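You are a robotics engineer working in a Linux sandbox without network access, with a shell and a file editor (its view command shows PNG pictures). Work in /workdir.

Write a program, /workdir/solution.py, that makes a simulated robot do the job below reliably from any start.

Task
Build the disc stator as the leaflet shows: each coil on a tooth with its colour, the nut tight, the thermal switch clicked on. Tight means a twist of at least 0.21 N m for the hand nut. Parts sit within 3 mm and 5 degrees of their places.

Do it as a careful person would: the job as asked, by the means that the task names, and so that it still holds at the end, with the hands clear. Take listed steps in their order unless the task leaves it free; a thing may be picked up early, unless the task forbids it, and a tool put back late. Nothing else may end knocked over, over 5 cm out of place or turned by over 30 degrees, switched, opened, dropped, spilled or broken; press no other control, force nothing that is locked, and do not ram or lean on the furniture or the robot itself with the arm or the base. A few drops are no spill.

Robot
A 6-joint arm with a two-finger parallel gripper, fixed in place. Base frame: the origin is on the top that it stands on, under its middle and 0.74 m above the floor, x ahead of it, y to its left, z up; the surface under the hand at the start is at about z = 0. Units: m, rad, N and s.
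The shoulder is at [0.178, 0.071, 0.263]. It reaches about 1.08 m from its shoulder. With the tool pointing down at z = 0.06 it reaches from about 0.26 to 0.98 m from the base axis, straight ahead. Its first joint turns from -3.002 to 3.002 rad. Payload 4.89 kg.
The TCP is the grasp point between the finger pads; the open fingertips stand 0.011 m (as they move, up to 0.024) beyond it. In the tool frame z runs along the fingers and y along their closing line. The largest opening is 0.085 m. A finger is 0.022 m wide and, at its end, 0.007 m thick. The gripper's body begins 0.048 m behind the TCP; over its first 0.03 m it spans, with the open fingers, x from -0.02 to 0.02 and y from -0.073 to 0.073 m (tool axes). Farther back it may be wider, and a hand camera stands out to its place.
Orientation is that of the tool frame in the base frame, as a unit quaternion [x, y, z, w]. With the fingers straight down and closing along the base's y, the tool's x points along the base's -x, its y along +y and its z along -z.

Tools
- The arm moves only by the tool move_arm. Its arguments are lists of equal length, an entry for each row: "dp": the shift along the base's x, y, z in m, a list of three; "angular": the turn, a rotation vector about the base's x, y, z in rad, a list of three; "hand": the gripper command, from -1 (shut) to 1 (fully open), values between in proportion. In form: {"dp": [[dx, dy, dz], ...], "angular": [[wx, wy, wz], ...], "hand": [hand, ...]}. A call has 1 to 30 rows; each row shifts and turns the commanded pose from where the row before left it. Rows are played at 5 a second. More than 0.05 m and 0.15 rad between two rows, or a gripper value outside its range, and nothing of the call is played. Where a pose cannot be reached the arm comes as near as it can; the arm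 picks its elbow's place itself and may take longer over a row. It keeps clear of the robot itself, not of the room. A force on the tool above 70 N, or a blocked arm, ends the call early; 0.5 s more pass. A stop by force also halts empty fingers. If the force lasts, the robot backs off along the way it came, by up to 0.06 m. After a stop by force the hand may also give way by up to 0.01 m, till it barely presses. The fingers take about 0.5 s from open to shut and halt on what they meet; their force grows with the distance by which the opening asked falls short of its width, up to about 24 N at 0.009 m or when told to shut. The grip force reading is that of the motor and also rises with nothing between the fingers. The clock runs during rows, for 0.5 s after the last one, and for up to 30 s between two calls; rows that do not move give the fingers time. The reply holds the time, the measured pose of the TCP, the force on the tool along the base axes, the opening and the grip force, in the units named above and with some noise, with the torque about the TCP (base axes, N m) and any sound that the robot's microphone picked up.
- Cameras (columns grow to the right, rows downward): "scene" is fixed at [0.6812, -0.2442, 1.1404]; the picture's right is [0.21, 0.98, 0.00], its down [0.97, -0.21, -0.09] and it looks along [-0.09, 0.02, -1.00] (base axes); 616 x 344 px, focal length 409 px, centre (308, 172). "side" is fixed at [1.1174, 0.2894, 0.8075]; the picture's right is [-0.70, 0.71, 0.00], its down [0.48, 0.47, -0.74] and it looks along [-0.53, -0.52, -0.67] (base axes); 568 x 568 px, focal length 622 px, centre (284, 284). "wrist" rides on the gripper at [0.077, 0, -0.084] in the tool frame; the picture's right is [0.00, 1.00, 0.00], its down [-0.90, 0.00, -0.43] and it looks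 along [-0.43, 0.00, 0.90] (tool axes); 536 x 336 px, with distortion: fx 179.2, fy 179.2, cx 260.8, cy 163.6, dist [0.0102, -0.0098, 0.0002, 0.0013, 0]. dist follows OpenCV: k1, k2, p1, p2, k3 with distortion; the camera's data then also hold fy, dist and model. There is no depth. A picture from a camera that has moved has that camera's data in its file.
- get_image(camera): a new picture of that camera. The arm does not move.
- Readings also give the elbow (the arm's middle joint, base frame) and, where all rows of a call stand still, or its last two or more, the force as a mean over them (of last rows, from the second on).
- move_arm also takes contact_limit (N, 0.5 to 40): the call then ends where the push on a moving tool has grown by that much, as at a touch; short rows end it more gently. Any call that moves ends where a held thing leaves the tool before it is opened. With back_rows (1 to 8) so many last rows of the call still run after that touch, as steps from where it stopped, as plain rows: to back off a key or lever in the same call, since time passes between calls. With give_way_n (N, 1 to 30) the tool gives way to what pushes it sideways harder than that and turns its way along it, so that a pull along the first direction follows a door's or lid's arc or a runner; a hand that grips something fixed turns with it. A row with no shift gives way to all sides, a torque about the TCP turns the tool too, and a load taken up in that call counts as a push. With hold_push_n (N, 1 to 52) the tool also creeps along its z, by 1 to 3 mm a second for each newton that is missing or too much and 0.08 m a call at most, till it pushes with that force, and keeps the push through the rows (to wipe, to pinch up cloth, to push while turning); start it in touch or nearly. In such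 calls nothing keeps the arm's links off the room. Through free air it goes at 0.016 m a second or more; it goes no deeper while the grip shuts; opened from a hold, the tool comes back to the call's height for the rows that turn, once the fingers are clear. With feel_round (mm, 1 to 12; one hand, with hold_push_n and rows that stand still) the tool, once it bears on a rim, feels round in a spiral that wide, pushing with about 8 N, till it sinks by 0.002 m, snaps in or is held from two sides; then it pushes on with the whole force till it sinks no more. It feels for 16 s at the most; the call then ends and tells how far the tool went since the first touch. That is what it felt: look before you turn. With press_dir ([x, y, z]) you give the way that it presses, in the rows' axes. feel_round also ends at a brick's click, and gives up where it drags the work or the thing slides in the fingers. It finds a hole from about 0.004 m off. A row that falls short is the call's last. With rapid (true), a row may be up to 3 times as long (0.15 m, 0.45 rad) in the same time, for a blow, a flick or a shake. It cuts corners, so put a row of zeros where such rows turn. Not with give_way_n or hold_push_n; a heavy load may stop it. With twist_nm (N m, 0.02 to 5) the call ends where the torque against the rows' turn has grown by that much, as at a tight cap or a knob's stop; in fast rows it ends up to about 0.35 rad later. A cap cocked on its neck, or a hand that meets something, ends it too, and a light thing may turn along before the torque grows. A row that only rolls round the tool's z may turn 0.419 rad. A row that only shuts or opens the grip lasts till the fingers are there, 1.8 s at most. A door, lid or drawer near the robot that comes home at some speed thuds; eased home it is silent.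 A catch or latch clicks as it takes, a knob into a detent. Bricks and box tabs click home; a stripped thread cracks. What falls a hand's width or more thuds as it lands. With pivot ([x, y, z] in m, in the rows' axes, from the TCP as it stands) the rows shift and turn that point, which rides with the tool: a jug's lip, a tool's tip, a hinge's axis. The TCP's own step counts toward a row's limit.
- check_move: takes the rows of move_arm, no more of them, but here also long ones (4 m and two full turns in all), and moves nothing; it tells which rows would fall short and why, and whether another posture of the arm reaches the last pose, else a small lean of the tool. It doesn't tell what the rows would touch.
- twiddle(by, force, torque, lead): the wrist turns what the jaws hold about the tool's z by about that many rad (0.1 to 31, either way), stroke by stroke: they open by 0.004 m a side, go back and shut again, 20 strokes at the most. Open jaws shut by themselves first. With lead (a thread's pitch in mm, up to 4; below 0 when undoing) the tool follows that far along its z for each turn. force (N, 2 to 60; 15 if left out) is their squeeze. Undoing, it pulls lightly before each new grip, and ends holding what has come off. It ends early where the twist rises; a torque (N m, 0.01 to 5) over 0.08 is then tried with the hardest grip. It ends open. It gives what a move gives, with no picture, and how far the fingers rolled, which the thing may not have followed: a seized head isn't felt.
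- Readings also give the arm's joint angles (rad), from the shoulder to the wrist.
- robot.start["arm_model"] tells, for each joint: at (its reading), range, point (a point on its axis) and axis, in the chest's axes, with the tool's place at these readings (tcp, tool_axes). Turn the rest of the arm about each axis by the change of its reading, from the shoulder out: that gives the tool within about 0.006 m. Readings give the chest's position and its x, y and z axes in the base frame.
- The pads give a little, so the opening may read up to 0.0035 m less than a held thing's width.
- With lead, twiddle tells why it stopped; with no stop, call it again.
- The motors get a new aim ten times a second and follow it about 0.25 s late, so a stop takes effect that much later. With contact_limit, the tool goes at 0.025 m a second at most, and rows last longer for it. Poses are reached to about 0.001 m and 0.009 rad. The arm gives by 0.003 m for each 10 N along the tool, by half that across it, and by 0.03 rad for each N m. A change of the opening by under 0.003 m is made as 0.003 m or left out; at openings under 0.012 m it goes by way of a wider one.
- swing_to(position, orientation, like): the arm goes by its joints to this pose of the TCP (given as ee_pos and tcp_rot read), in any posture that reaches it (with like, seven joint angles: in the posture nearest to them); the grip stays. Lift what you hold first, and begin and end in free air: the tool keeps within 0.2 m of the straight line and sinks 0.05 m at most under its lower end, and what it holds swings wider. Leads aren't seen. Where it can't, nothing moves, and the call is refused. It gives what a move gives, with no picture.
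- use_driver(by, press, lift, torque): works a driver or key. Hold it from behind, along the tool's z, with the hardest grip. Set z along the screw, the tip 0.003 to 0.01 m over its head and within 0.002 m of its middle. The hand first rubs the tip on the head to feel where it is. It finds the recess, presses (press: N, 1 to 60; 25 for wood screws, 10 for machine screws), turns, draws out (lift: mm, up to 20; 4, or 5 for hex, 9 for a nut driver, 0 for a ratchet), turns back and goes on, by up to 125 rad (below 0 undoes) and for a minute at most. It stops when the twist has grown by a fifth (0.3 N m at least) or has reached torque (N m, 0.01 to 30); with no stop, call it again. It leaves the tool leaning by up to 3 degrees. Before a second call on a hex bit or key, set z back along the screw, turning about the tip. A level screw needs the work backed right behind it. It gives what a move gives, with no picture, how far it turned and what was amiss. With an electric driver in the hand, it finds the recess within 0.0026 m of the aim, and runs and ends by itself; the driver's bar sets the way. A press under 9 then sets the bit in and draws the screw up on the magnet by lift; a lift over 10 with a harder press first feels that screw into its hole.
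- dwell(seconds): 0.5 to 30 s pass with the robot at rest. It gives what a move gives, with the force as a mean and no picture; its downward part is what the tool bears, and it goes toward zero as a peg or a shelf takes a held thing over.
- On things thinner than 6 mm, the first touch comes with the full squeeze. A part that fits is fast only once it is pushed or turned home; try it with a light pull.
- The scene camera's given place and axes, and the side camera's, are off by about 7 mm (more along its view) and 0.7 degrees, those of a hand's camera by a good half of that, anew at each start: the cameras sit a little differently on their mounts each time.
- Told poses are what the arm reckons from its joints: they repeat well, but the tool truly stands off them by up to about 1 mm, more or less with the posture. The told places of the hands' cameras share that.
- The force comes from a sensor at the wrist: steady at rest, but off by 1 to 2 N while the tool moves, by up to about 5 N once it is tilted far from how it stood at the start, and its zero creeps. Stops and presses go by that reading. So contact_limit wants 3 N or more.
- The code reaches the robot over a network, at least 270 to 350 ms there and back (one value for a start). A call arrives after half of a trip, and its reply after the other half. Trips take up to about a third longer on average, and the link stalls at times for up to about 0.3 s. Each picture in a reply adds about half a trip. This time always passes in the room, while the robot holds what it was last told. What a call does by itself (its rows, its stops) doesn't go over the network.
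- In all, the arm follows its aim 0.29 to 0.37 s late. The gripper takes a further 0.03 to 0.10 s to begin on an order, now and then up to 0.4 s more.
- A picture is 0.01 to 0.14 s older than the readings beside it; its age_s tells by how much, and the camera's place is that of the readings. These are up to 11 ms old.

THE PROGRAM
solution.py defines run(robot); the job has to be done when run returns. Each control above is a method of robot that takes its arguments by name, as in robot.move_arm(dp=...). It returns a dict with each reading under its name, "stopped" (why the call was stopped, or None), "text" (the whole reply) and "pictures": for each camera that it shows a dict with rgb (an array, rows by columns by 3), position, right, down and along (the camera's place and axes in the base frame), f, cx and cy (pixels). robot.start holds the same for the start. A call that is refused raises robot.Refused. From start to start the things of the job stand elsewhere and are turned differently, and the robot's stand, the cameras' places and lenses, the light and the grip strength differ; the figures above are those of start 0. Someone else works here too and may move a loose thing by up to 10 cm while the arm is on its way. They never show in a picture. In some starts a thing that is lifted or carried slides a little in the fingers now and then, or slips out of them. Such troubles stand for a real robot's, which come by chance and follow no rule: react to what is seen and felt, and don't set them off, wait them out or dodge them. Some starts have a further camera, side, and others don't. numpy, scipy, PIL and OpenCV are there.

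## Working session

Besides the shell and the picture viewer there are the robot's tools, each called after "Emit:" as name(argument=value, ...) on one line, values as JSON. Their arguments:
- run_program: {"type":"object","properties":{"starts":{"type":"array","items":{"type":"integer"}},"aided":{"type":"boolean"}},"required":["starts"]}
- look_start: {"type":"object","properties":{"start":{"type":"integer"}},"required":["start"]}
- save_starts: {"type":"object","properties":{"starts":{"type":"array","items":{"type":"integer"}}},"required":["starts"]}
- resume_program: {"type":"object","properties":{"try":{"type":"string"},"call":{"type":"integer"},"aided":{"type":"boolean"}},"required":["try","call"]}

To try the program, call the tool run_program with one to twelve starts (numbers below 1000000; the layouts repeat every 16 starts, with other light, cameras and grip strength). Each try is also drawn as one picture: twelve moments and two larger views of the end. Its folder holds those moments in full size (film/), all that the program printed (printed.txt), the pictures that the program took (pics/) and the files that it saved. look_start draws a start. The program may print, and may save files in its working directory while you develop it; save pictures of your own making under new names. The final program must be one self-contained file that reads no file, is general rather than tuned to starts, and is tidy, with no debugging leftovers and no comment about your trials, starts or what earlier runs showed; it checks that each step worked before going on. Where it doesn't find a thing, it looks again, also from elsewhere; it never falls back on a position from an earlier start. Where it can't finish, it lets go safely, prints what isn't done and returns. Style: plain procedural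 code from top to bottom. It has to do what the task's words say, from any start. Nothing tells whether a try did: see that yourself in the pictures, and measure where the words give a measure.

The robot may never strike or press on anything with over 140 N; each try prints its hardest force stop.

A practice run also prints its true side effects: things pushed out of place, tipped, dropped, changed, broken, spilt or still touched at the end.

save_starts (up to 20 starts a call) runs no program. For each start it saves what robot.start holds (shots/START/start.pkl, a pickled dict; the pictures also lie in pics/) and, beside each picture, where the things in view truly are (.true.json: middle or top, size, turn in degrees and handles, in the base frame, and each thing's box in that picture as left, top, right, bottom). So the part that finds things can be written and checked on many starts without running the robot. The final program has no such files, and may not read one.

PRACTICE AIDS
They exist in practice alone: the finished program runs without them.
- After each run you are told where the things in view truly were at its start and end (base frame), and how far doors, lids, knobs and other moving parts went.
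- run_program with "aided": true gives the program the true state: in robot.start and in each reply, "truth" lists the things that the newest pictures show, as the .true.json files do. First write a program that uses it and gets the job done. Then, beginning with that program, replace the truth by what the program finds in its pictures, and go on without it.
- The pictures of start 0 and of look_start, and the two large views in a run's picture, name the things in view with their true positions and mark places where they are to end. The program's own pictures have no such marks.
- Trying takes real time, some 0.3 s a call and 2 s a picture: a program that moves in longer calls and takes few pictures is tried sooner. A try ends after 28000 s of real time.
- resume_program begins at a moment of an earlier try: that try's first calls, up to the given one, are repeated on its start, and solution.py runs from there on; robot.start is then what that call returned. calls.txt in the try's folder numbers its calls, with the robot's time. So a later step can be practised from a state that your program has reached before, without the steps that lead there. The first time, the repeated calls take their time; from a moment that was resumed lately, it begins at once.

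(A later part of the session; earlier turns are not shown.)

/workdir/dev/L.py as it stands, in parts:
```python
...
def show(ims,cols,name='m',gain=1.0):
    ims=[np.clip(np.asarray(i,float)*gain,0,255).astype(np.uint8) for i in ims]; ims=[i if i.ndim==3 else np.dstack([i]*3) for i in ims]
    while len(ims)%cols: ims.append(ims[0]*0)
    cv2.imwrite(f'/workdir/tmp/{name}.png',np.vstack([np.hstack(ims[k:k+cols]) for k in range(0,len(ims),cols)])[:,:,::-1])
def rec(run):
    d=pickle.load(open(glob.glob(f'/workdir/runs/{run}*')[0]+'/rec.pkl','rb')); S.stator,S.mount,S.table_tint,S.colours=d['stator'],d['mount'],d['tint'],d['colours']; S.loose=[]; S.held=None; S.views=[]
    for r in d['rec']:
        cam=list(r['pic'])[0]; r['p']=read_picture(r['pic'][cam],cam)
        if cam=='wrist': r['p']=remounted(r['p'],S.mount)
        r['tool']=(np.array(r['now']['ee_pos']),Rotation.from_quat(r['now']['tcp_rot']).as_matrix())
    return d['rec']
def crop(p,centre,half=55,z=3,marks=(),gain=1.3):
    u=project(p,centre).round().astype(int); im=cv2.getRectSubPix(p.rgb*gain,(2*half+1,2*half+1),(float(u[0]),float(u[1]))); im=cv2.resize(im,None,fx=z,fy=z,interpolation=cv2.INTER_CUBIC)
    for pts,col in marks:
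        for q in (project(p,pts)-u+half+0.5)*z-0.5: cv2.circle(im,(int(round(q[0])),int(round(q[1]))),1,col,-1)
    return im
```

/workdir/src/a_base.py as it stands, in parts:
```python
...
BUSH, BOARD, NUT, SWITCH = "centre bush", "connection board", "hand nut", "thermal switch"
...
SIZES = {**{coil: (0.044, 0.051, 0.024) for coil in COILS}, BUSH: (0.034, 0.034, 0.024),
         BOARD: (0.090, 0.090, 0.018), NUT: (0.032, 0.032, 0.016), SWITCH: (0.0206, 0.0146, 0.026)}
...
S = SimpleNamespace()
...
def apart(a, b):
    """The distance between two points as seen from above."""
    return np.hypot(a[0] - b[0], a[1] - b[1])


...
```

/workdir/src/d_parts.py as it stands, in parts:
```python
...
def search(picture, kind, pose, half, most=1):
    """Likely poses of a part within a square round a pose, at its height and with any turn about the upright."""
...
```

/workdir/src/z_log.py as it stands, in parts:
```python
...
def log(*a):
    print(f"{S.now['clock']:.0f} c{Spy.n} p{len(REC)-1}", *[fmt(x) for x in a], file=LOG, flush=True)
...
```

Emit:
run_program(starts=[56,58,60,63,57,59,64,65,66,67,68,71], aided=true)

```text
start 56: the program ran to its end; ended at 921 s after 457 calls; force stops 0; side effects: none; picture: runs/033_start56/film.png
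truly, at the start (base frame, m): red coil middle [0.57, -0.06, 0.012], turned -131.0 degrees; yellow coil middle [0.538, -0.433, 0.012], turned -1.0 degrees; blue coil middle [0.779, -0.129, 0.012], turned 147.0 degrees; red coil middle [0.635, -0.428, 0.012], turned 89.0 degrees; yellow coil middle [0.93, -0.312, 0.012], turned -30.0 degrees; blue coil middle [0.176, -0.492, 0.012], turned 147.0 degrees; red coil middle [0.829, -0.32, 0.012], turned 123.0 degrees; yellow coil middle [0.283, -0.054, 0.012], turned -16.0 degrees; blue coil middle [0.323, -0.386, 0.012], turned -8.0 degrees; centre bush middle [0.835, -0.515, 0.012], turned -111.0 degrees; connection board middle [0.361, -0.175, 0.009], turned 74.0 degrees; hand nut middle [0.151, -0.405, 0.008], turned 133.0 degrees; thermal switch middle [0.838, -0.126, 0.008], turned -5.0 degrees
truly, at the end (base frame, m): red coil middle [0.52, -0.346, 0.034], turned -90.0 degrees; yellow coil middle [0.541, -0.228, 0.034], turned 69.0 degrees; blue coil middle [0.58, -0.296, 0.034], turned -10.0 degrees; red coil middle [0.573, -0.255, 0.034], turned 31.0 degrees; yellow coil middle [0.46, -0.296, 0.034], turned -170.0 degrees; blue coil middle [0.499, -0.228, 0.034], turned 110.0 degrees; red coil middle [0.467, -0.255, 0.034], turned 150.0 degrees; yellow coil middle [0.559, -0.332, 0.034], turned -50.0 degrees; blue coil middle [0.481, -0.332, 0.034], turned -130.0 degrees; centre bush middle [0.52, -0.285, 0.034], turned -65.0 degrees; connection board middle [0.52, -0.285, 0.055], turned 75.0 degrees; hand nut middle [0.52, -0.285, 0.072], turned 71.0 degrees; thermal switch middle [0.52, -0.185, 0.035], turned 180.0 degrees; leaflet middle [0.519, -0.596, 0.133], turned -178.0 degrees
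Trying again: the red coil slipped out of the fingers.
Trying again: the yellow coil slipped out of the fingers.
Trying again: the hand nut slipped out of the fingers.
The stator is built.

start 58: the program ran to its end; ended at 736 s after 368 calls; force stops 0; side effects: none; picture: runs/033_start58/film.png
truly, at the start (base frame, m): red coil middle [0.481, -0.436, 0.012], turned 172.0 degrees; yellow coil middle [0.748, -0.139, 0.012], turned 89.0 degrees; blue coil middle [0.949, -0.39, 0.012], turned 142.0 degrees; red coil middle [0.93, -0.063, 0.012], turned -161.0 degrees; yellow coil middle [0.934, -0.213, 0.012], turned -122.0 degrees; blue coil middle [0.492, -0.147, 0.012], turned 13.0 degrees; red coil middle [0.567, -0.454, 0.012], turned 32.0 degrees; yellow coil middle [0.593, -0.116, 0.012], turned 1.0 degrees; blue coil middle [0.295, -0.271, 0.012], turned -121.0 degrees; centre bush middle [0.775, -0.29, 0.012], turned -116.0 degrees; connection board middle [0.254, -0.492, 0.009], turned 15.0 degrees; hand nut middle [0.301, -0.168, 0.008], turned 115.0 degrees; thermal switch middle [0.735, -0.052, 0.008], turned -177.0 degrees
truly, at the end (base frame, m): red coil middle [0.57, -0.346, 0.034], turned -89.0 degrees; yellow coil middle [0.609, -0.332, 0.034], turned -50.0 degrees; blue coil middle [0.63, -0.296, 0.034], turned -10.0 degrees; red coil middle [0.517, -0.254, 0.034], turned 151.0 degrees; yellow coil middle [0.51, -0.296, 0.034], turned -170.0 degrees; blue coil middle [0.549, -0.228, 0.034], turned 110.0 degrees; red coil middle [0.623, -0.254, 0.034], turned 30.0 degrees; yellow coil middle [0.59, -0.228, 0.034], turned 70.0 degrees; blue coil middle [0.531, -0.331, 0.034], turned -129.0 degrees; centre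 bush middle [0.57, -0.285, 0.034], turned -71.0 degrees; connection board middle [0.57, -0.285, 0.055], turned 61.0 degrees; hand nut middle [0.57, -0.285, 0.072], turned 148.0 degrees; thermal switch middle [0.57, -0.185, 0.035], turned -179.0 degrees; leaflet middle [0.584, -0.608, 0.133], turned 178.0 degrees
The stator is built.

start 60: the program ran to its end; ended at 860 s after 426 calls; force stops 0; side effects: none; picture: runs/033_start60/film.png
truly, at the start (base frame, m): red coil middle [0.451, -0.428, 0.012], turned -143.0 degrees; yellow coil middle [0.691, -0.25, 0.012], turned 148.0 degrees; blue coil middle [0.844, -0.449, 0.012], turned -57.0 degrees; red coil middle [0.602, -0.111, 0.012], turned 25.0 degrees; yellow coil middle [0.955, -0.233, 0.012], turned -137.0 degrees; blue coil middle [0.408, -0.106, 0.012], turned 31.0 degrees; red coil middle [0.707, -0.397, 0.012], turned 3.0 degrees; yellow coil middle [0.209, -0.34, 0.012], turned 114.0 degrees; blue coil middle [0.318, -0.286, 0.012], turned 131.0 degrees; centre bush middle [0.788, -0.208, 0.012], turned 49.0 degrees; connection board middle [0.352, -0.409, 0.009], turned 83.0 degrees; hand nut middle [0.254, -0.415, 0.008], turned -27.0 degrees; thermal switch middle [0.79, -0.3, 0.008], turned 27.0 degrees; leaflet middle [0.592, -0.598, 0.133], turned 179.0 degrees
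truly, at the end (base frame, m): red coil middle [0.52, -0.346, 0.034], turned -91.0 degrees; yellow coil middle [0.541, -0.228, 0.034], turned 70.0 degrees; blue coil middle [0.481, -0.332, 0.034], turned -130.0 degrees; red coil middle [0.572, -0.255, 0.034], turned 30.0 degrees; yellow coil middle [0.559, -0.332, 0.034], turned -50.0 degrees; blue coil middle [0.5, -0.228, 0.034], turned 110.0 degrees; red coil middle [0.467, -0.254, 0.034], turned 150.0 degrees; yellow coil middle [0.46, -0.296, 0.034], turned -170.0 degrees; blue coil middle [0.58, -0.295, 0.034], turned -10.0 degrees; centre bush middle [0.52, -0.285, 0.034], turned 3.0 degrees; connection board middle [0.52, -0.285, 0.055], turned 127.0 degrees; hand nut middle [0.52, -0.285, 0.072], turned -2.0 degrees; thermal switch middle [0.52, -0.185, 0.035], turned 180.0 degrees; leaflet middle [0.592, -0.598, 0.133], turned 179.0 degrees
Trying again: the fingers did not close on the yellow coil.
The stator is built.

start 63: the program ran to its end; ended at 879 s after 441 calls; force stops 0; side effects: none; picture: runs/033_start63/film.png
truly, at the start (base frame, m): red coil middle [0.221, -0.279, 0.012], turned -38.0 degrees; yellow coil middle [0.706, -0.287, 0.012], turned -7.0 degrees; blue coil middle [0.756, -0.41, 0.012], turned 135.0 degrees; red coil middle [0.875, -0.43, 0.012], turned -80.0 degrees; yellow coil middle [0.513, -0.046, 0.012], turned -30.0 degrees; blue coil middle [0.297, -0.167, 0.012], turned -34.0 degrees; red coil middle [0.833, -0.213, 0.012], turned -56.0 degrees; yellow coil middle [0.1, -0.341, 0.012], turned 101.0 degrees; blue coil middle [0.168, -0.446, 0.012], turned 161.0 degrees; centre bush middle [0.605, -0.072, 0.012], turned -160.0 degrees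; connection board middle [0.326, -0.416, 0.009], turned -104.0 degrees; hand nut middle [0.439, -0.449, 0.008], turned -62.0 degrees; thermal switch middle [0.536, -0.45, 0.008], turned -3.0 degrees; leaflet middle [0.479, -0.602, 0.133], turned -177.0 degrees; leaflet middle [-0.15, -0.589, 0.133], turned -180.0 degrees
truly, at the end (base frame, m): red coil middle [0.47, -0.346, 0.034], turned -90.0 degrees; yellow coil middle [0.491, -0.227, 0.034], turned 70.0 degrees; blue coil middle [0.53, -0.296, 0.034], turned -10.0 degrees; red coil middle [0.523, -0.254, 0.034], turned 30.0 degrees; yellow coil middle [0.41, -0.296, 0.034], turned -170.0 degrees; blue coil middle [0.449, -0.227, 0.034], turned 110.0 degrees; red coil middle [0.417, -0.255, 0.034], turned 150.0 degrees; yellow coil middle [0.509, -0.331, 0.034], turned -50.0 degrees; blue coil middle [0.431, -0.332, 0.034], turned -130.0 degrees; centre bush middle [0.47, -0.285, 0.034], turned 109.0 degrees; connection board middle [0.47, -0.285, 0.055], turned -104.0 degrees; hand nut middle [0.47, -0.285, 0.072], turned -40.0 degrees; thermal switch middle [0.47, -0.185, 0.035], turned -179.0 degrees; leaflet middle [0.479, -0.602, 0.133], turned -177.0 degrees
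Trying again: the fingers did not close on the red coil.
The stator is built.

start 57: the program ran to its end; ended at 853 s after 416 calls; force stops 0; side effects: none; picture: runs/033_start57/film.png
truly, at the start (base frame, m): red coil middle [0.238, -0.229, 0.012], turned 167.0 degrees; yellow coil middle [0.705, -0.365, 0.012], turned -34.0 degrees; blue coil middle [0.921, -0.257, 0.012], turned 149.0 degrees; red coil middle [0.686, -0.158, 0.012], turned -23.0 degrees; yellow coil middle [0.78, -0.154, 0.012], turned 106.0 degrees; blue coil middle [0.497, -0.422, 0.012], turned -17.0 degrees; red coil middle [0.522, -0.111, 0.012], turned 40.0 degrees; yellow coil middle [0.413, -0.076, 0.012], turned 141.0 degrees; blue coil middle [0.17, -0.498, 0.012], turned -179.0 degrees; centre bush middle [0.623, -0.422, 0.012], turned -76.0 degrees; connection board middle [0.3, -0.327, 0.009], turned 89.0 degrees; hand nut middle [0.394, -0.415, 0.008], turned -84.0 degrees; thermal switch middle [0.794, -0.243, 0.008], turned 20.0 degrees
truly, at the end (base frame, m): red coil middle [0.573, -0.255, 0.034], turned 30.0 degrees; yellow coil middle [0.46, -0.295, 0.034], turned -170.0 degrees; blue coil middle [0.481, -0.332, 0.034], turned -130.0 degrees; red coil middle [0.468, -0.254, 0.034], turned 150.0 degrees; yellow coil middle [0.56, -0.331, 0.034], turned -50.0 degrees; blue coil middle [0.58, -0.295, 0.034], turned -10.0 degrees; red coil middle [0.521, -0.346, 0.034], turned -90.0 degrees; yellow coil middle [0.541, -0.227, 0.034], turned 70.0 degrees; blue coil middle [0.499, -0.227, 0.034], turned 110.0 degrees; centre bush middle [0.52, -0.285, 0.034], turned 14.0 degrees; connection board middle [0.521, -0.285, 0.055], turned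 89.0 degrees; hand nut middle [0.52, -0.285, 0.072], turned -58.0 degrees; thermal switch middle [0.52, -0.185, 0.035], turned 180.0 degrees; leaflet middle [0.489, -0.585, 0.133], turned 179.0 degrees
Trying again: the fingers did not close on the yellow coil.
The stator is built.

start 59: the program ran to its end; ended at 1043 s after 506 calls; force stops 0; side effects: none; picture: runs/033_start59/film.png
truly, at the start (base frame, m): red coil middle [0.415, -0.416, 0.012], turned 177.0 degrees; yellow coil middle [0.602, -0.421, 0.012], turned 83.0 degrees; blue coil middle [0.643, -0.229, 0.012], turned 47.0 degrees; red coil middle [0.732, -0.107, 0.012], turned 153.0 degrees; yellow coil middle [0.462, -0.088, 0.012], turned -158.0 degrees; blue coil middle [0.259, -0.148, 0.012], turned 111.0 degrees; red coil middle [0.884, -0.456, 0.012], turned 169.0 degrees; yellow coil middle [0.31, -0.235, 0.012], turned 81.0 degrees; blue coil middle [0.126, -0.426, 0.012], turned -70.0 degrees; centre bush middle [0.704, -0.309, 0.012], turned -11.0 degrees; connection board middle [0.158, -0.263, 0.009], turned -70.0 degrees; hand nut middle [0.206, -0.455, 0.008], turned -68.0 degrees; thermal switch middle [0.712, -0.444, 0.008], turned -38.0 degrees
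truly, at the end (base frame, m): red coil middle [0.523, -0.254, 0.034], turned 30.0 degrees; yellow coil middle [0.491, -0.228, 0.034], turned 69.0 degrees; blue coil middle [0.53, -0.295, 0.034], turned -10.0 degrees; red coil middle [0.469, -0.345, 0.034], turned -90.0 degrees; yellow coil middle [0.51, -0.331, 0.034], turned -50.0 degrees; blue coil middle [0.43, -0.332, 0.034], turned -130.0 degrees; red coil middle [0.417, -0.254, 0.034], turned 150.0 degrees; yellow coil middle [0.41, -0.296, 0.034], turned -170.0 degrees; blue coil middle [0.45, -0.228, 0.034], turned 110.0 degrees; centre bush middle [0.47, -0.285, 0.034], turned -102.0 degrees; connection board middle [0.47, -0.285, 0.055], turned -25.0 degrees; hand nut middle [0.47, -0.285, 0.072], turned -49.0 degrees; thermal switch middle [0.47, -0.185, 0.035], turned 180.0 degrees; leaflet middle [0.466, -0.591, 0.133], turned -178.0 degrees
Trying again: the fingers did not close on the red coil.
Trying again: the red coil slipped out of the fingers.
Trying again: the blue coil slipped out of the fingers.
Trying again: the blue coil slipped out of the fingers.
The stator is built.

start 64: the program ran to its end; ended at 952 s after 441 calls; force stops 0; side effects: none; picture: runs/033_start64/film.png
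truly, at the start (base frame, m): red coil middle [0.401, -0.39, 0.012], turned 166.0 degrees; yellow coil middle [0.771, -0.341, 0.012], turned -168.0 degrees; blue coil middle [0.887, -0.393, 0.012], turned -116.0 degrees; red coil middle [0.628, -0.085, 0.012], turned 12.0 degrees; yellow coil middle [0.753, -0.058, 0.012], turned 89.0 degrees; blue coil middle [0.252, -0.207, 0.012], turned -111.0 degrees; red coil middle [0.849, -0.226, 0.012], turned -36.0 degrees; yellow coil middle [0.515, -0.026, 0.012], turned 21.0 degrees; blue coil middle [0.296, -0.386, 0.012], turned -3.0 degrees; centre bush middle [0.667, -0.296, 0.012], turned 52.0 degrees; connection board middle [0.165, -0.376, 0.009], turned 15.0 degrees; hand nut middle [0.297, -0.123, 0.008], turned -142.0 degrees; thermal switch middle [0.756, -0.273, 0.008], turned -2.0 degrees; leaflet middle [0.484, -0.557, 0.133], turned -179.0 degrees; scrap tray middle [-0.025, -0.285, 0.015], turned -180.0 degrees; leaflet middle [-0.15, -0.539, 0.133], turned -180.0 degrees
truly, at the end (base frame, m): red coil middle [0.523, -0.205, 0.034], turned 30.0 degrees; yellow coil middle [0.51, -0.282, 0.034], turned -50.0 degrees; blue coil middle [0.449, -0.178, 0.034], turned 110.0 degrees; red coil middle [0.418, -0.204, 0.034], turned 150.0 degrees; yellow coil middle [0.491, -0.177, 0.034], turned 70.0 degrees; blue coil middle [0.431, -0.282, 0.034], turned -131.0 degrees; red coil middle [0.47, -0.296, 0.034], turned -90.0 degrees; yellow coil middle [0.41, -0.246, 0.034], turned -170.0 degrees; blue coil middle [0.53, -0.246, 0.034], turned -9.0 degrees; centre bush middle [0.47, -0.235, 0.034], turned 142.0 degrees; connection board middle [0.47, -0.235, 0.055], turned 60.0 degrees; hand nut middle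 [0.47, -0.235, 0.072], turned -161.0 degrees; thermal switch middle [0.47, -0.135, 0.035], turned 180.0 degrees; leaflet middle [0.484, -0.557, 0.133], turned -179.0 degrees
Trying again: the thermal switch did not click on.
The stator is built.

start 65: the program ran to its end; ended at 808 s after 396 calls; force stops 0; side effects: none; picture: runs/033_start65/film.png
truly, at the start (base frame, m): red coil middle [0.356, -0.377, 0.012], turned -86.0 degrees; yellow coil middle [0.679, -0.384, 0.012], turned -119.0 degrees; blue coil middle [0.844, -0.336, 0.012], turned 136.0 degrees; red coil middle [0.708, -0.247, 0.012], turned -162.0 degrees; yellow coil middle [0.758, -0.086, 0.012], turned -92.0 degrees; blue coil middle [0.464, -0.043, 0.012], turned 111.0 degrees; red coil middle [0.966, -0.168, 0.012], turned 43.0 degrees; yellow coil middle [0.237, -0.345, 0.012], turned 141.0 degrees; blue coil middle [0.274, -0.223, 0.012], turned 145.0 degrees; centre bush middle [0.762, -0.33, 0.012], turned -105.0 degrees; connection board middle [0.347, -0.114, 0.009], turned -110.0 degrees; hand nut middle [0.158, -0.255, 0.008], turned 4.0 degrees; thermal switch middle [0.831, -0.238, 0.008], turned 147.0 degrees; leaflet middle [0.529, -0.546, 0.133], turned -177.0 degrees
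truly, at the end (base frame, m): red coil middle [0.52, -0.296, 0.034], turned -90.0 degrees; yellow coil middle [0.46, -0.245, 0.034], turned -170.0 degrees; blue coil middle [0.58, -0.245, 0.034], turned -10.0 degrees; red coil middle [0.573, -0.204, 0.034], turned 30.0 degrees; yellow coil middle [0.56, -0.282, 0.034], turned -50.0 degrees; blue coil middle [0.5, -0.178, 0.034], turned 110.0 degrees; red coil middle [0.468, -0.204, 0.034], turned 150.0 degrees; yellow coil middle [0.541, -0.177, 0.034], turned 70.0 degrees; blue coil middle [0.481, -0.281, 0.034], turned -130.0 degrees; centre bush middle [0.52, -0.235, 0.034], turned -61.0 degrees; connection board middle [0.521, -0.235, 0.055], turned -111.0 degrees; hand nut middle [0.52, -0.235, 0.072], turned 29.0 degrees; thermal switch middle [0.52, -0.135, 0.035], turned -180.0 degrees; leaflet middle [0.529, -0.546, 0.133], turned -177.0 degrees
Trying again: the fingers did not close on the red coil.
The stator is built.

start 66: the program ran to its end; ended at 885 s after 441 calls; force stops 0; side effects: none; picture: runs/033_start66/film.png
truly, at the start (base frame, m): red coil middle [0.185, -0.254, 0.012], turned 9.0 degrees; yellow coil middle [0.946, -0.461, 0.012], turned -7.0 degrees; blue coil middle [0.805, -0.288, 0.012], turned 50.0 degrees; red coil middle [0.584, -0.11, 0.012], turned 30.0 degrees; yellow coil middle [0.764, -0.183, 0.012], turned 22.0 degrees; blue coil middle [0.475, -0.063, 0.012], turned -130.0 degrees; red coil middle [0.843, -0.399, 0.012], turned -120.0 degrees; yellow coil middle [0.187, -0.446, 0.012], turned -109.0 degrees; blue coil middle [0.242, -0.165, 0.012], turned -6.0 degrees; centre bush middle [0.894, -0.267, 0.012], turned -65.0 degrees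; connection board middle [0.339, -0.361, 0.009], turned -115.0 degrees; hand nut middle [0.234, -0.356, 0.008], turned -94.0 degrees; thermal switch middle [0.761, -0.401, 0.008], turned 16.0 degrees; leaflet middle [0.581, -0.599, 0.133], turned -176.0 degrees; scrap tray middle [0.025, -0.335, 0.015], turned -180.0 degrees; new carbon brush middle [0.047, -0.22, 0.029], turned -180.0 degrees
truly, at the end (base frame, m): red coil middle [0.573, -0.254, 0.034], turned 30.0 degrees; yellow coil middle [0.559, -0.332, 0.034], turned -49.0 degrees; blue coil middle [0.58, -0.295, 0.034], turned -10.0 degrees; red coil middle [0.521, -0.346, 0.034], turned -90.0 degrees; yellow coil middle [0.541, -0.228, 0.034], turned 70.0 degrees; blue coil middle [0.481, -0.331, 0.034], turned -130.0 degrees; red coil middle [0.468, -0.254, 0.034], turned 150.0 degrees; yellow coil middle [0.46, -0.295, 0.034], turned -170.0 degrees; blue coil middle [0.499, -0.228, 0.034], turned 110.0 degrees; centre bush middle [0.52, -0.285, 0.034], turned -155.0 degrees; connection board middle [0.52, -0.285, 0.055], turned -70.0 degrees; hand nut middle [0.52, -0.285, 0.072], turned -71.0 degrees; thermal switch middle [0.52, -0.185, 0.035], turned -180.0 degrees; leaflet middle [0.581, -0.599, 0.133], turned -176.0 degrees
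Trying again: the fingers did not close on the blue coil.
The stator is built.

start 67: the program ran to its end; ended at 910 s after 456 calls; force stops 0; side effects: none; picture: runs/033_start67/film.png
truly, at the start (base frame, m): red coil middle [0.629, -0.41, 0.012], turned 104.0 degrees; yellow coil middle [0.842, -0.3, 0.012], turned 98.0 degrees; blue coil middle [0.717, -0.338, 0.012], turned 29.0 degrees; red coil middle [0.92, -0.431, 0.012], turned -147.0 degrees; yellow coil middle [0.735, -0.023, 0.012], turned 87.0 degrees; blue coil middle [0.168, -0.442, 0.012], turned 41.0 degrees; red coil middle [0.723, -0.158, 0.012], turned 50.0 degrees; yellow coil middle [0.327, -0.253, 0.012], turned -92.0 degrees; blue coil middle [0.342, -0.147, 0.012], turned -146.0 degrees; centre bush middle [0.989, -0.294, 0.012], turned 74.0 degrees; connection board middle [0.318, -0.394, 0.009], turned -169.0 degrees; hand nut middle [0.447, -0.427, 0.008], turned -129.0 degrees; thermal switch middle [0.723, -0.268, 0.008], turned 160.0 degrees
truly, at the end (base frame, m): red coil middle [0.573, -0.255, 0.034], turned 30.0 degrees; yellow coil middle [0.559, -0.332, 0.034], turned -50.0 degrees; blue coil middle [0.481, -0.332, 0.034], turned -130.0 degrees; red coil middle [0.52, -0.346, 0.034], turned -90.0 degrees; yellow coil middle [0.461, -0.296, 0.034], turned -170.0 degrees; blue coil middle [0.58, -0.295, 0.034], turned -10.0 degrees; red coil middle [0.467, -0.254, 0.034], turned 151.0 degrees; yellow coil middle [0.541, -0.228, 0.034], turned 70.0 degrees; blue coil middle [0.5, -0.228, 0.034], turned 110.0 degrees; centre bush middle [0.52, -0.285, 0.034], turned 29.0 degrees; connection board middle [0.52, -0.285, 0.055], turned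 -129.0 degrees; hand nut middle [0.52, -0.285, 0.072], turned -141.0 degrees; thermal switch middle [0.52, -0.185, 0.035], turned -180.0 degrees; leaflet middle [0.585, -0.575, 0.133], turned 176.0 degrees
Trying again: the red coil slipped out of the fingers.
Trying again: the blue coil slipped out of the fingers.
Trying again: the fingers did not close on the thermal switch.
The stator is built.

start 68: the program ran to its end; ended at 970 s after 476 calls; force stops 0; side effects: none; picture: runs/033_start68/film.png
truly, at the start (base frame, m): red coil middle [0.139, -0.457, 0.012], turned 41.0 degrees; yellow coil middle [0.37, -0.9, 0.012], turned 80.0 degrees; blue coil middle [0.152, -0.67, 0.012], turned -25.0 degrees; red coil middle [0.425, -0.765, 0.012], turned -177.0 degrees; yellow coil middle [0.468, -0.937, 0.012], turned 2.0 degrees; blue coil middle [0.285, -0.378, 0.012], turned -63.0 degrees; red coil middle [0.542, -0.754, 0.012], turned -127.0 degrees; yellow coil middle [0.025, -0.438, 0.012], turned 52.0 degrees; blue coil middle [0.344, -0.441, 0.012], turned 3.0 degrees; centre bush middle [0.679, -0.613, 0.012], turned 137.0 degrees; connection board middle [0.08, -0.52, 0.009], turned 136.0 degrees; hand nut middle [0.258, -0.474, 0.008], turned 98.0 degrees; thermal switch middle [0.263, -0.804, 0.008], turned 165.0 degrees
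truly, at the end (base frame, m): red coil middle [0.367, -0.656, 0.034], turned -15.0 degrees; yellow coil middle [0.363, -0.615, 0.034], turned 25.0 degrees; blue coil middle [0.333, -0.585, 0.034], turned 65.0 degrees; red coil middle [0.265, -0.683, 0.034], turned -135.0 degrees; yellow coil middle [0.302, -0.701, 0.034], turned -95.0 degrees; blue coil middle [0.246, -0.645, 0.034], turned -176.0 degrees; red coil middle [0.291, -0.581, 0.034], turned 104.0 degrees; yellow coil middle [0.258, -0.605, 0.034], turned 145.0 degrees; blue coil middle [0.343, -0.69, 0.034], turned -55.0 degrees; centre bush middle [0.308, -0.64, 0.034], turned 135.0 degrees; connection board middle [0.307, -0.64, 0.055], turned 136.0 degrees; hand nut middle [0.307, -0.64, 0.072], turned 78.0 degrees; thermal switch middle [0.378, -0.569, 0.035], turned 135.0 degrees; leaflet middle [0.021, -0.772, 0.133], turned 131.0 degrees
Trying again: the fingers did not close on the red coil.
Trying again: the red coil slipped out of the fingers.
Trying again: the yellow coil slipped out of the fingers.
Trying again: the blue coil slipped out of the fingers.
The stator is built.

start 71: the program ran to its end; ended at 876 s after 480 calls; force stops 0; side effects: none; picture: runs/033_start71/film.png
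truly, at the start (base frame, m): red coil middle [0.253, -0.217, 0.012], turned 159.0 degrees; yellow coil middle [0.413, -0.644, 0.012], turned 147.0 degrees; blue coil middle [0.262, -0.698, 0.012], turned 114.0 degrees; red coil middle [0.568, -0.677, 0.012], turned 180.0 degrees; yellow coil middle [0.407, -0.525, 0.012], turned -38.0 degrees; blue coil middle [0.281, -0.361, 0.012], turned -134.0 degrees; red coil middle [0.47, -0.819, 0.012], turned -159.0 degrees; yellow coil middle [-0.195, -0.375, 0.012], turned 89.0 degrees; blue coil middle [0.092, -0.61, 0.012], turned 2.0 degrees; centre bush middle [0.35, -0.419, 0.012], turned 35.0 degrees; connection board middle [-0.042, -0.442, 0.009], turned -131.0 degrees; hand nut middle [-0.006, -0.255, 0.008], turned -130.0 degrees; thermal switch middle [0.323, -0.589, 0.008], turned -143.0 degrees; leaflet middle [-0.006, -0.724, 0.133], turned 135.0 degrees
truly, at the end (base frame, m): red coil middle [0.123, -0.542, 0.034], turned -135.0 degrees; yellow coil middle [0.116, -0.464, 0.034], turned 145.0 degrees; blue coil middle [0.201, -0.548, 0.034], turned -55.0 degrees; red coil middle [0.225, -0.515, 0.034], turned -15.0 degrees; yellow coil middle [0.221, -0.473, 0.034], turned 25.0 degrees; blue coil middle [0.105, -0.504, 0.034], turned -175.0 degrees; red coil middle [0.15, -0.44, 0.034], turned 106.0 degrees; yellow coil middle [0.161, -0.559, 0.034], turned -95.0 degrees; blue coil middle [0.192, -0.443, 0.034], turned 65.0 degrees; centre bush middle [0.166, -0.499, 0.034], turned 125.0 degrees; connection board middle [0.004, -0.454, 0.017], turned -133.0 degrees; hand nut middle [-0.006, -0.255, 0.008], turned -130.0 degrees; thermal switch middle [0.323, -0.589, 0.008], turned -143.0 degrees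; leaflet middle [-0.006, -0.724, 0.133], turned 135.0 degrees; scrap tray middle [-0.219, -0.184, 0.015], turned 135.0 degrees
Trying again: the fingers did not close on the red coil.
Trying again: the red coil slipped out of the fingers.
Trying again: the connection board slipped out of the fingers.
Trying again: the connection board is not as it was seen before.
Stopped: a connection board was not found. Not done: connection board, hand nut, thermal switch.
```

```bash
cd /workdir/dev; cat > slips.py <<'E'
from L import *
import re
for d in sorted(sum((glob.glob('../runs/'+a+'*') for a in sys.argv[1:]),[])):
    L=open(d+'/log.txt').read().split('\n')
    if not any('slipped' in l for l in L): continue
    R=rec(d.split('/')[-1])
    for k,l in enumerate(L):
        if 'SETBACK' in l and 'slipped' in l:
            g=[m for m in L[:k] if ' grip ' in m][-1]; kind=re.search('the (.*) slipped',l).group(1); p=int(l.split()[2][1:])
            m=L[k-1]; pos=np.array(re.findall(r'\[([-\d. ]+)\]$',m)[0].split(),float) if '!!' in m else np.full(3,np.nan)
            odd={(tuple(t['centre']),t['tilt']) for r in R[p+1:p+4] for t in r['truth'] or [] if t['name']==kind and (t['tilt']>1 or abs(t['centre'][2]-SIZES[kind][2]/2)>0.002 and abs(t['centre'][2]-0.034)>0.001)}
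            print(d[-11:],kind[:10].ljust(10),'dt',int(l.split()[0])-int(g.split()[0]),'dc',int(l.split()[1][1:])-int(g.split()[1][1:]),re.findall(r'row \d+',m),'r %.3f z %.3f'%(apart(pos,S.stator[0]),pos[2]),odd or '')
E
python3 slips.py 019 020 032 033; grep -A12 'grip thermal' ../runs/033_start64/log.txt | grep -v parts | tail -32 | cut -c1-150; cat > t8.py <<'E'
from L import *
R=rec('033_start71')
ii=[i for i,r in enumerate(R) if any(t['name']==BOARD and t['centre'][2]==0.017 for t in r['truth'])]; print(ii,[t for t in R[ii[0]]['truth'] if t['name']==BOARD])
show([crop(R[i]['p'],np.array([0.004,-0.454,0.017]),half=60,z=3) for i in ii[:4]],4)
E
python3 t8.py
```

```text
/019_start6 yellow coi dt 5 dc 2 ['row 9'] r 0.215 z 0.089 
/019_start6 centre bus dt 2 dc 1 ['row 2'] r 0.345 z 0.091 {((0.811, -0.468, 0.012), 180)}
/019_start7 red coil   dt 2 dc 1 ['row 2'] r 0.332 z 0.095 
020_start43 blue coil  dt 1 dc 1 ['row 2'] r 0.182 z 0.095 
020_start43 connection dt 6 dc 3 ['row 11'] r 0.267 z 0.082 
020_start45 blue coil  dt 2 dc 1 ['row 2'] r 0.221 z 0.089 
020_start45 blue coil  dt 4 dc 3 ['row 1'] r 0.403 z 0.085 
020_start45 connection dt 2 dc 1 ['row 2'] r 0.249 z 0.090 
032_start51 yellow coi dt 1 dc 1 ['row 2'] r 0.196 z 0.089 
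032_start55 red coil   dt 2 dc 1 ['row 2'] r 0.440 z 0.094 
032_start55 yellow coi dt 8 dc 3 ['row 21'] r 0.333 z 0.054 
032_start55 blue coil  dt 1 dc 1 ['row 2'] r 0.138 z 0.083 
032_start55 blue coil  dt 1 dc 1 ['row 2'] r 0.141 z 0.095 
032_start55 thermal sw dt 5 dc 3 ['row 8'] r 0.208 z 0.077 {((0.347, -0.588, 0.008), 90)}
033_start56 red coil   dt 4 dc 2 ['row 7'] r 0.095 z 0.135 
033_start56 yellow coi dt 6 dc 2 ['row 17'] r 0.087 z 0.094 
033_start56 hand nut   dt 4 dc 2 ['row 12'] r 0.096 z 0.107 
033_start59 red coil   dt 5 dc 3 ['row 9'] r 0.328 z 0.077 
033_start59 blue coil  dt 4 dc 3 ['row 7'] r 0.199 z 0.077 
033_start59 blue coil  dt 3 dc 2 ['row 5'] r 0.311 z 0.090 
033_start67 red coil   dt 1 dc 1 ['row 2'] r 0.165 z 0.092 
033_start67 blue coil  dt 3 dc 2 ['row 5'] r 0.172 z 0.089 
033_start68 red coil   dt 3 dc 2 ['row 4'] r 0.196 z 0.135 
033_start68 yellow coi dt 6 dc 3 ['row 16'] r 0.247 z 0.057 
033_start68 blue coil  dt 2 dc 1 ['row 2'] r 0.159 z 0.095 
033_start71 red coil   dt 4 dc 2 ['row 11'] r 0.335 z 0.095 
033_start71 connection dt 4 dc 3 ['row 4'] r 0.107 z 0.102 {((0.004, -0.454, 0.017), 11)}
816 c380 p71 grip thermal switch 0.0207 [-0.0004 -0.0007 0.0006]
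826 c384 p71 down thermal switch [0.7702 -0.2038 0.013] 0.04328 [-0.0004 -0. -0.0001]
832 c389 p72 switch ([0.7702 -0.2032 0.013] [[-0.8992 -0.4376  0.    ] [ 0.4376 -0.8992  0.    ] [ 0.      0.      1.    ]]) {1: np.float32(-0.1324230
837 c394 p73 follow thermal switch [0.7699 -0.2033 0.013] [-0.0002 -0.0001 0.] 0.02949 1
844 c397 p73 grip thermal switch 0.0211 [0.0001 0.0001 0.001]
852 c400 p74 held thermal switch [0.1164 -0.0635 -0.7317] 1
852 c401 p74 !! stopped in row 8: the force on the tool changed by as much as was asked; the commanded pose now lies on the row's line, as far along a
855 c401 p74 lower thermal switch [0.142 -0.1924 -0.0998] (1.1 -0.6 -1.3)
873 c402 p74 pressed [0.142 -0.1924 -0.1998] (-2.3 2.5 8.7) False
873 c403 p74 !! None (heard: pop) [0.4694 -0.1349 0.0771]
876 c405 p75 held thermal switch [0.1726 -0.0184 -0.4418] 1
876 c406 p75 !! stopped in row 8: the force on the tool changed by as much as was asked; the commanded pose now lies on the row's line, as far along a
879 c406 p75 lower thermal switch [0.242 0.0076 0.1002] (-0.7 0.6 -2.1)
898 c407 p75 pressed [0.542 0.2076 -0.1998] (-1.2 1 31.9) False
898 c408 p75 !! None (heard: pop) [0.4683 -0.1333 0.0673]
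899 c408 p75 SETBACK the thermal switch did not click on
905 c411 p75 down thermal switch [0.4396 -0.025 0.013] 0.004638 [-0.0001 -0.0004 -0.0004]
--
929 c429 p78 grip thermal switch 0.0207 [0. 0.0004 0.001]
933 c432 p79 held thermal switch [0.3729 -0.0696 -1.1136] 1
937 c434 p79 lower thermal switch [-0.12 -0.20 8.20] (0.3 1.5 0.3)
937 c435 p79 !! stopped in row 10: it sank and bears again, or is held from two sides; the commanded pose is now the measured one (heard: snap) [0.470
944 c435 p79 pressed [0.5811 0.5962 -0.0999] (-0.7 0.2 2.1) True
950 c440 p80 seated thermal switch [0.3836 0.0615 0.] 1.1 True
[61, 62, 63, 64, 65, 66, 67, 68, 69, 70, 71, 72, 73, 74, 75, 76, 77, 78, 79, 80, 81, 82, 83, 84, 85, 86, 87, 88, 89, 90, 91, 92, 93, 94, 95, 96, 97, 98, 99, 100, 101, 102, 103, 104, 105, 106] [{'name': 'connection board', 'centre': [0.004, -0.454, 0.017], 'size': [0.09, 0.09, 0.018], 'yaw': -133.0, 'tilt': 11, 'foot_top_z': [-0.001, 0.035]}]
```

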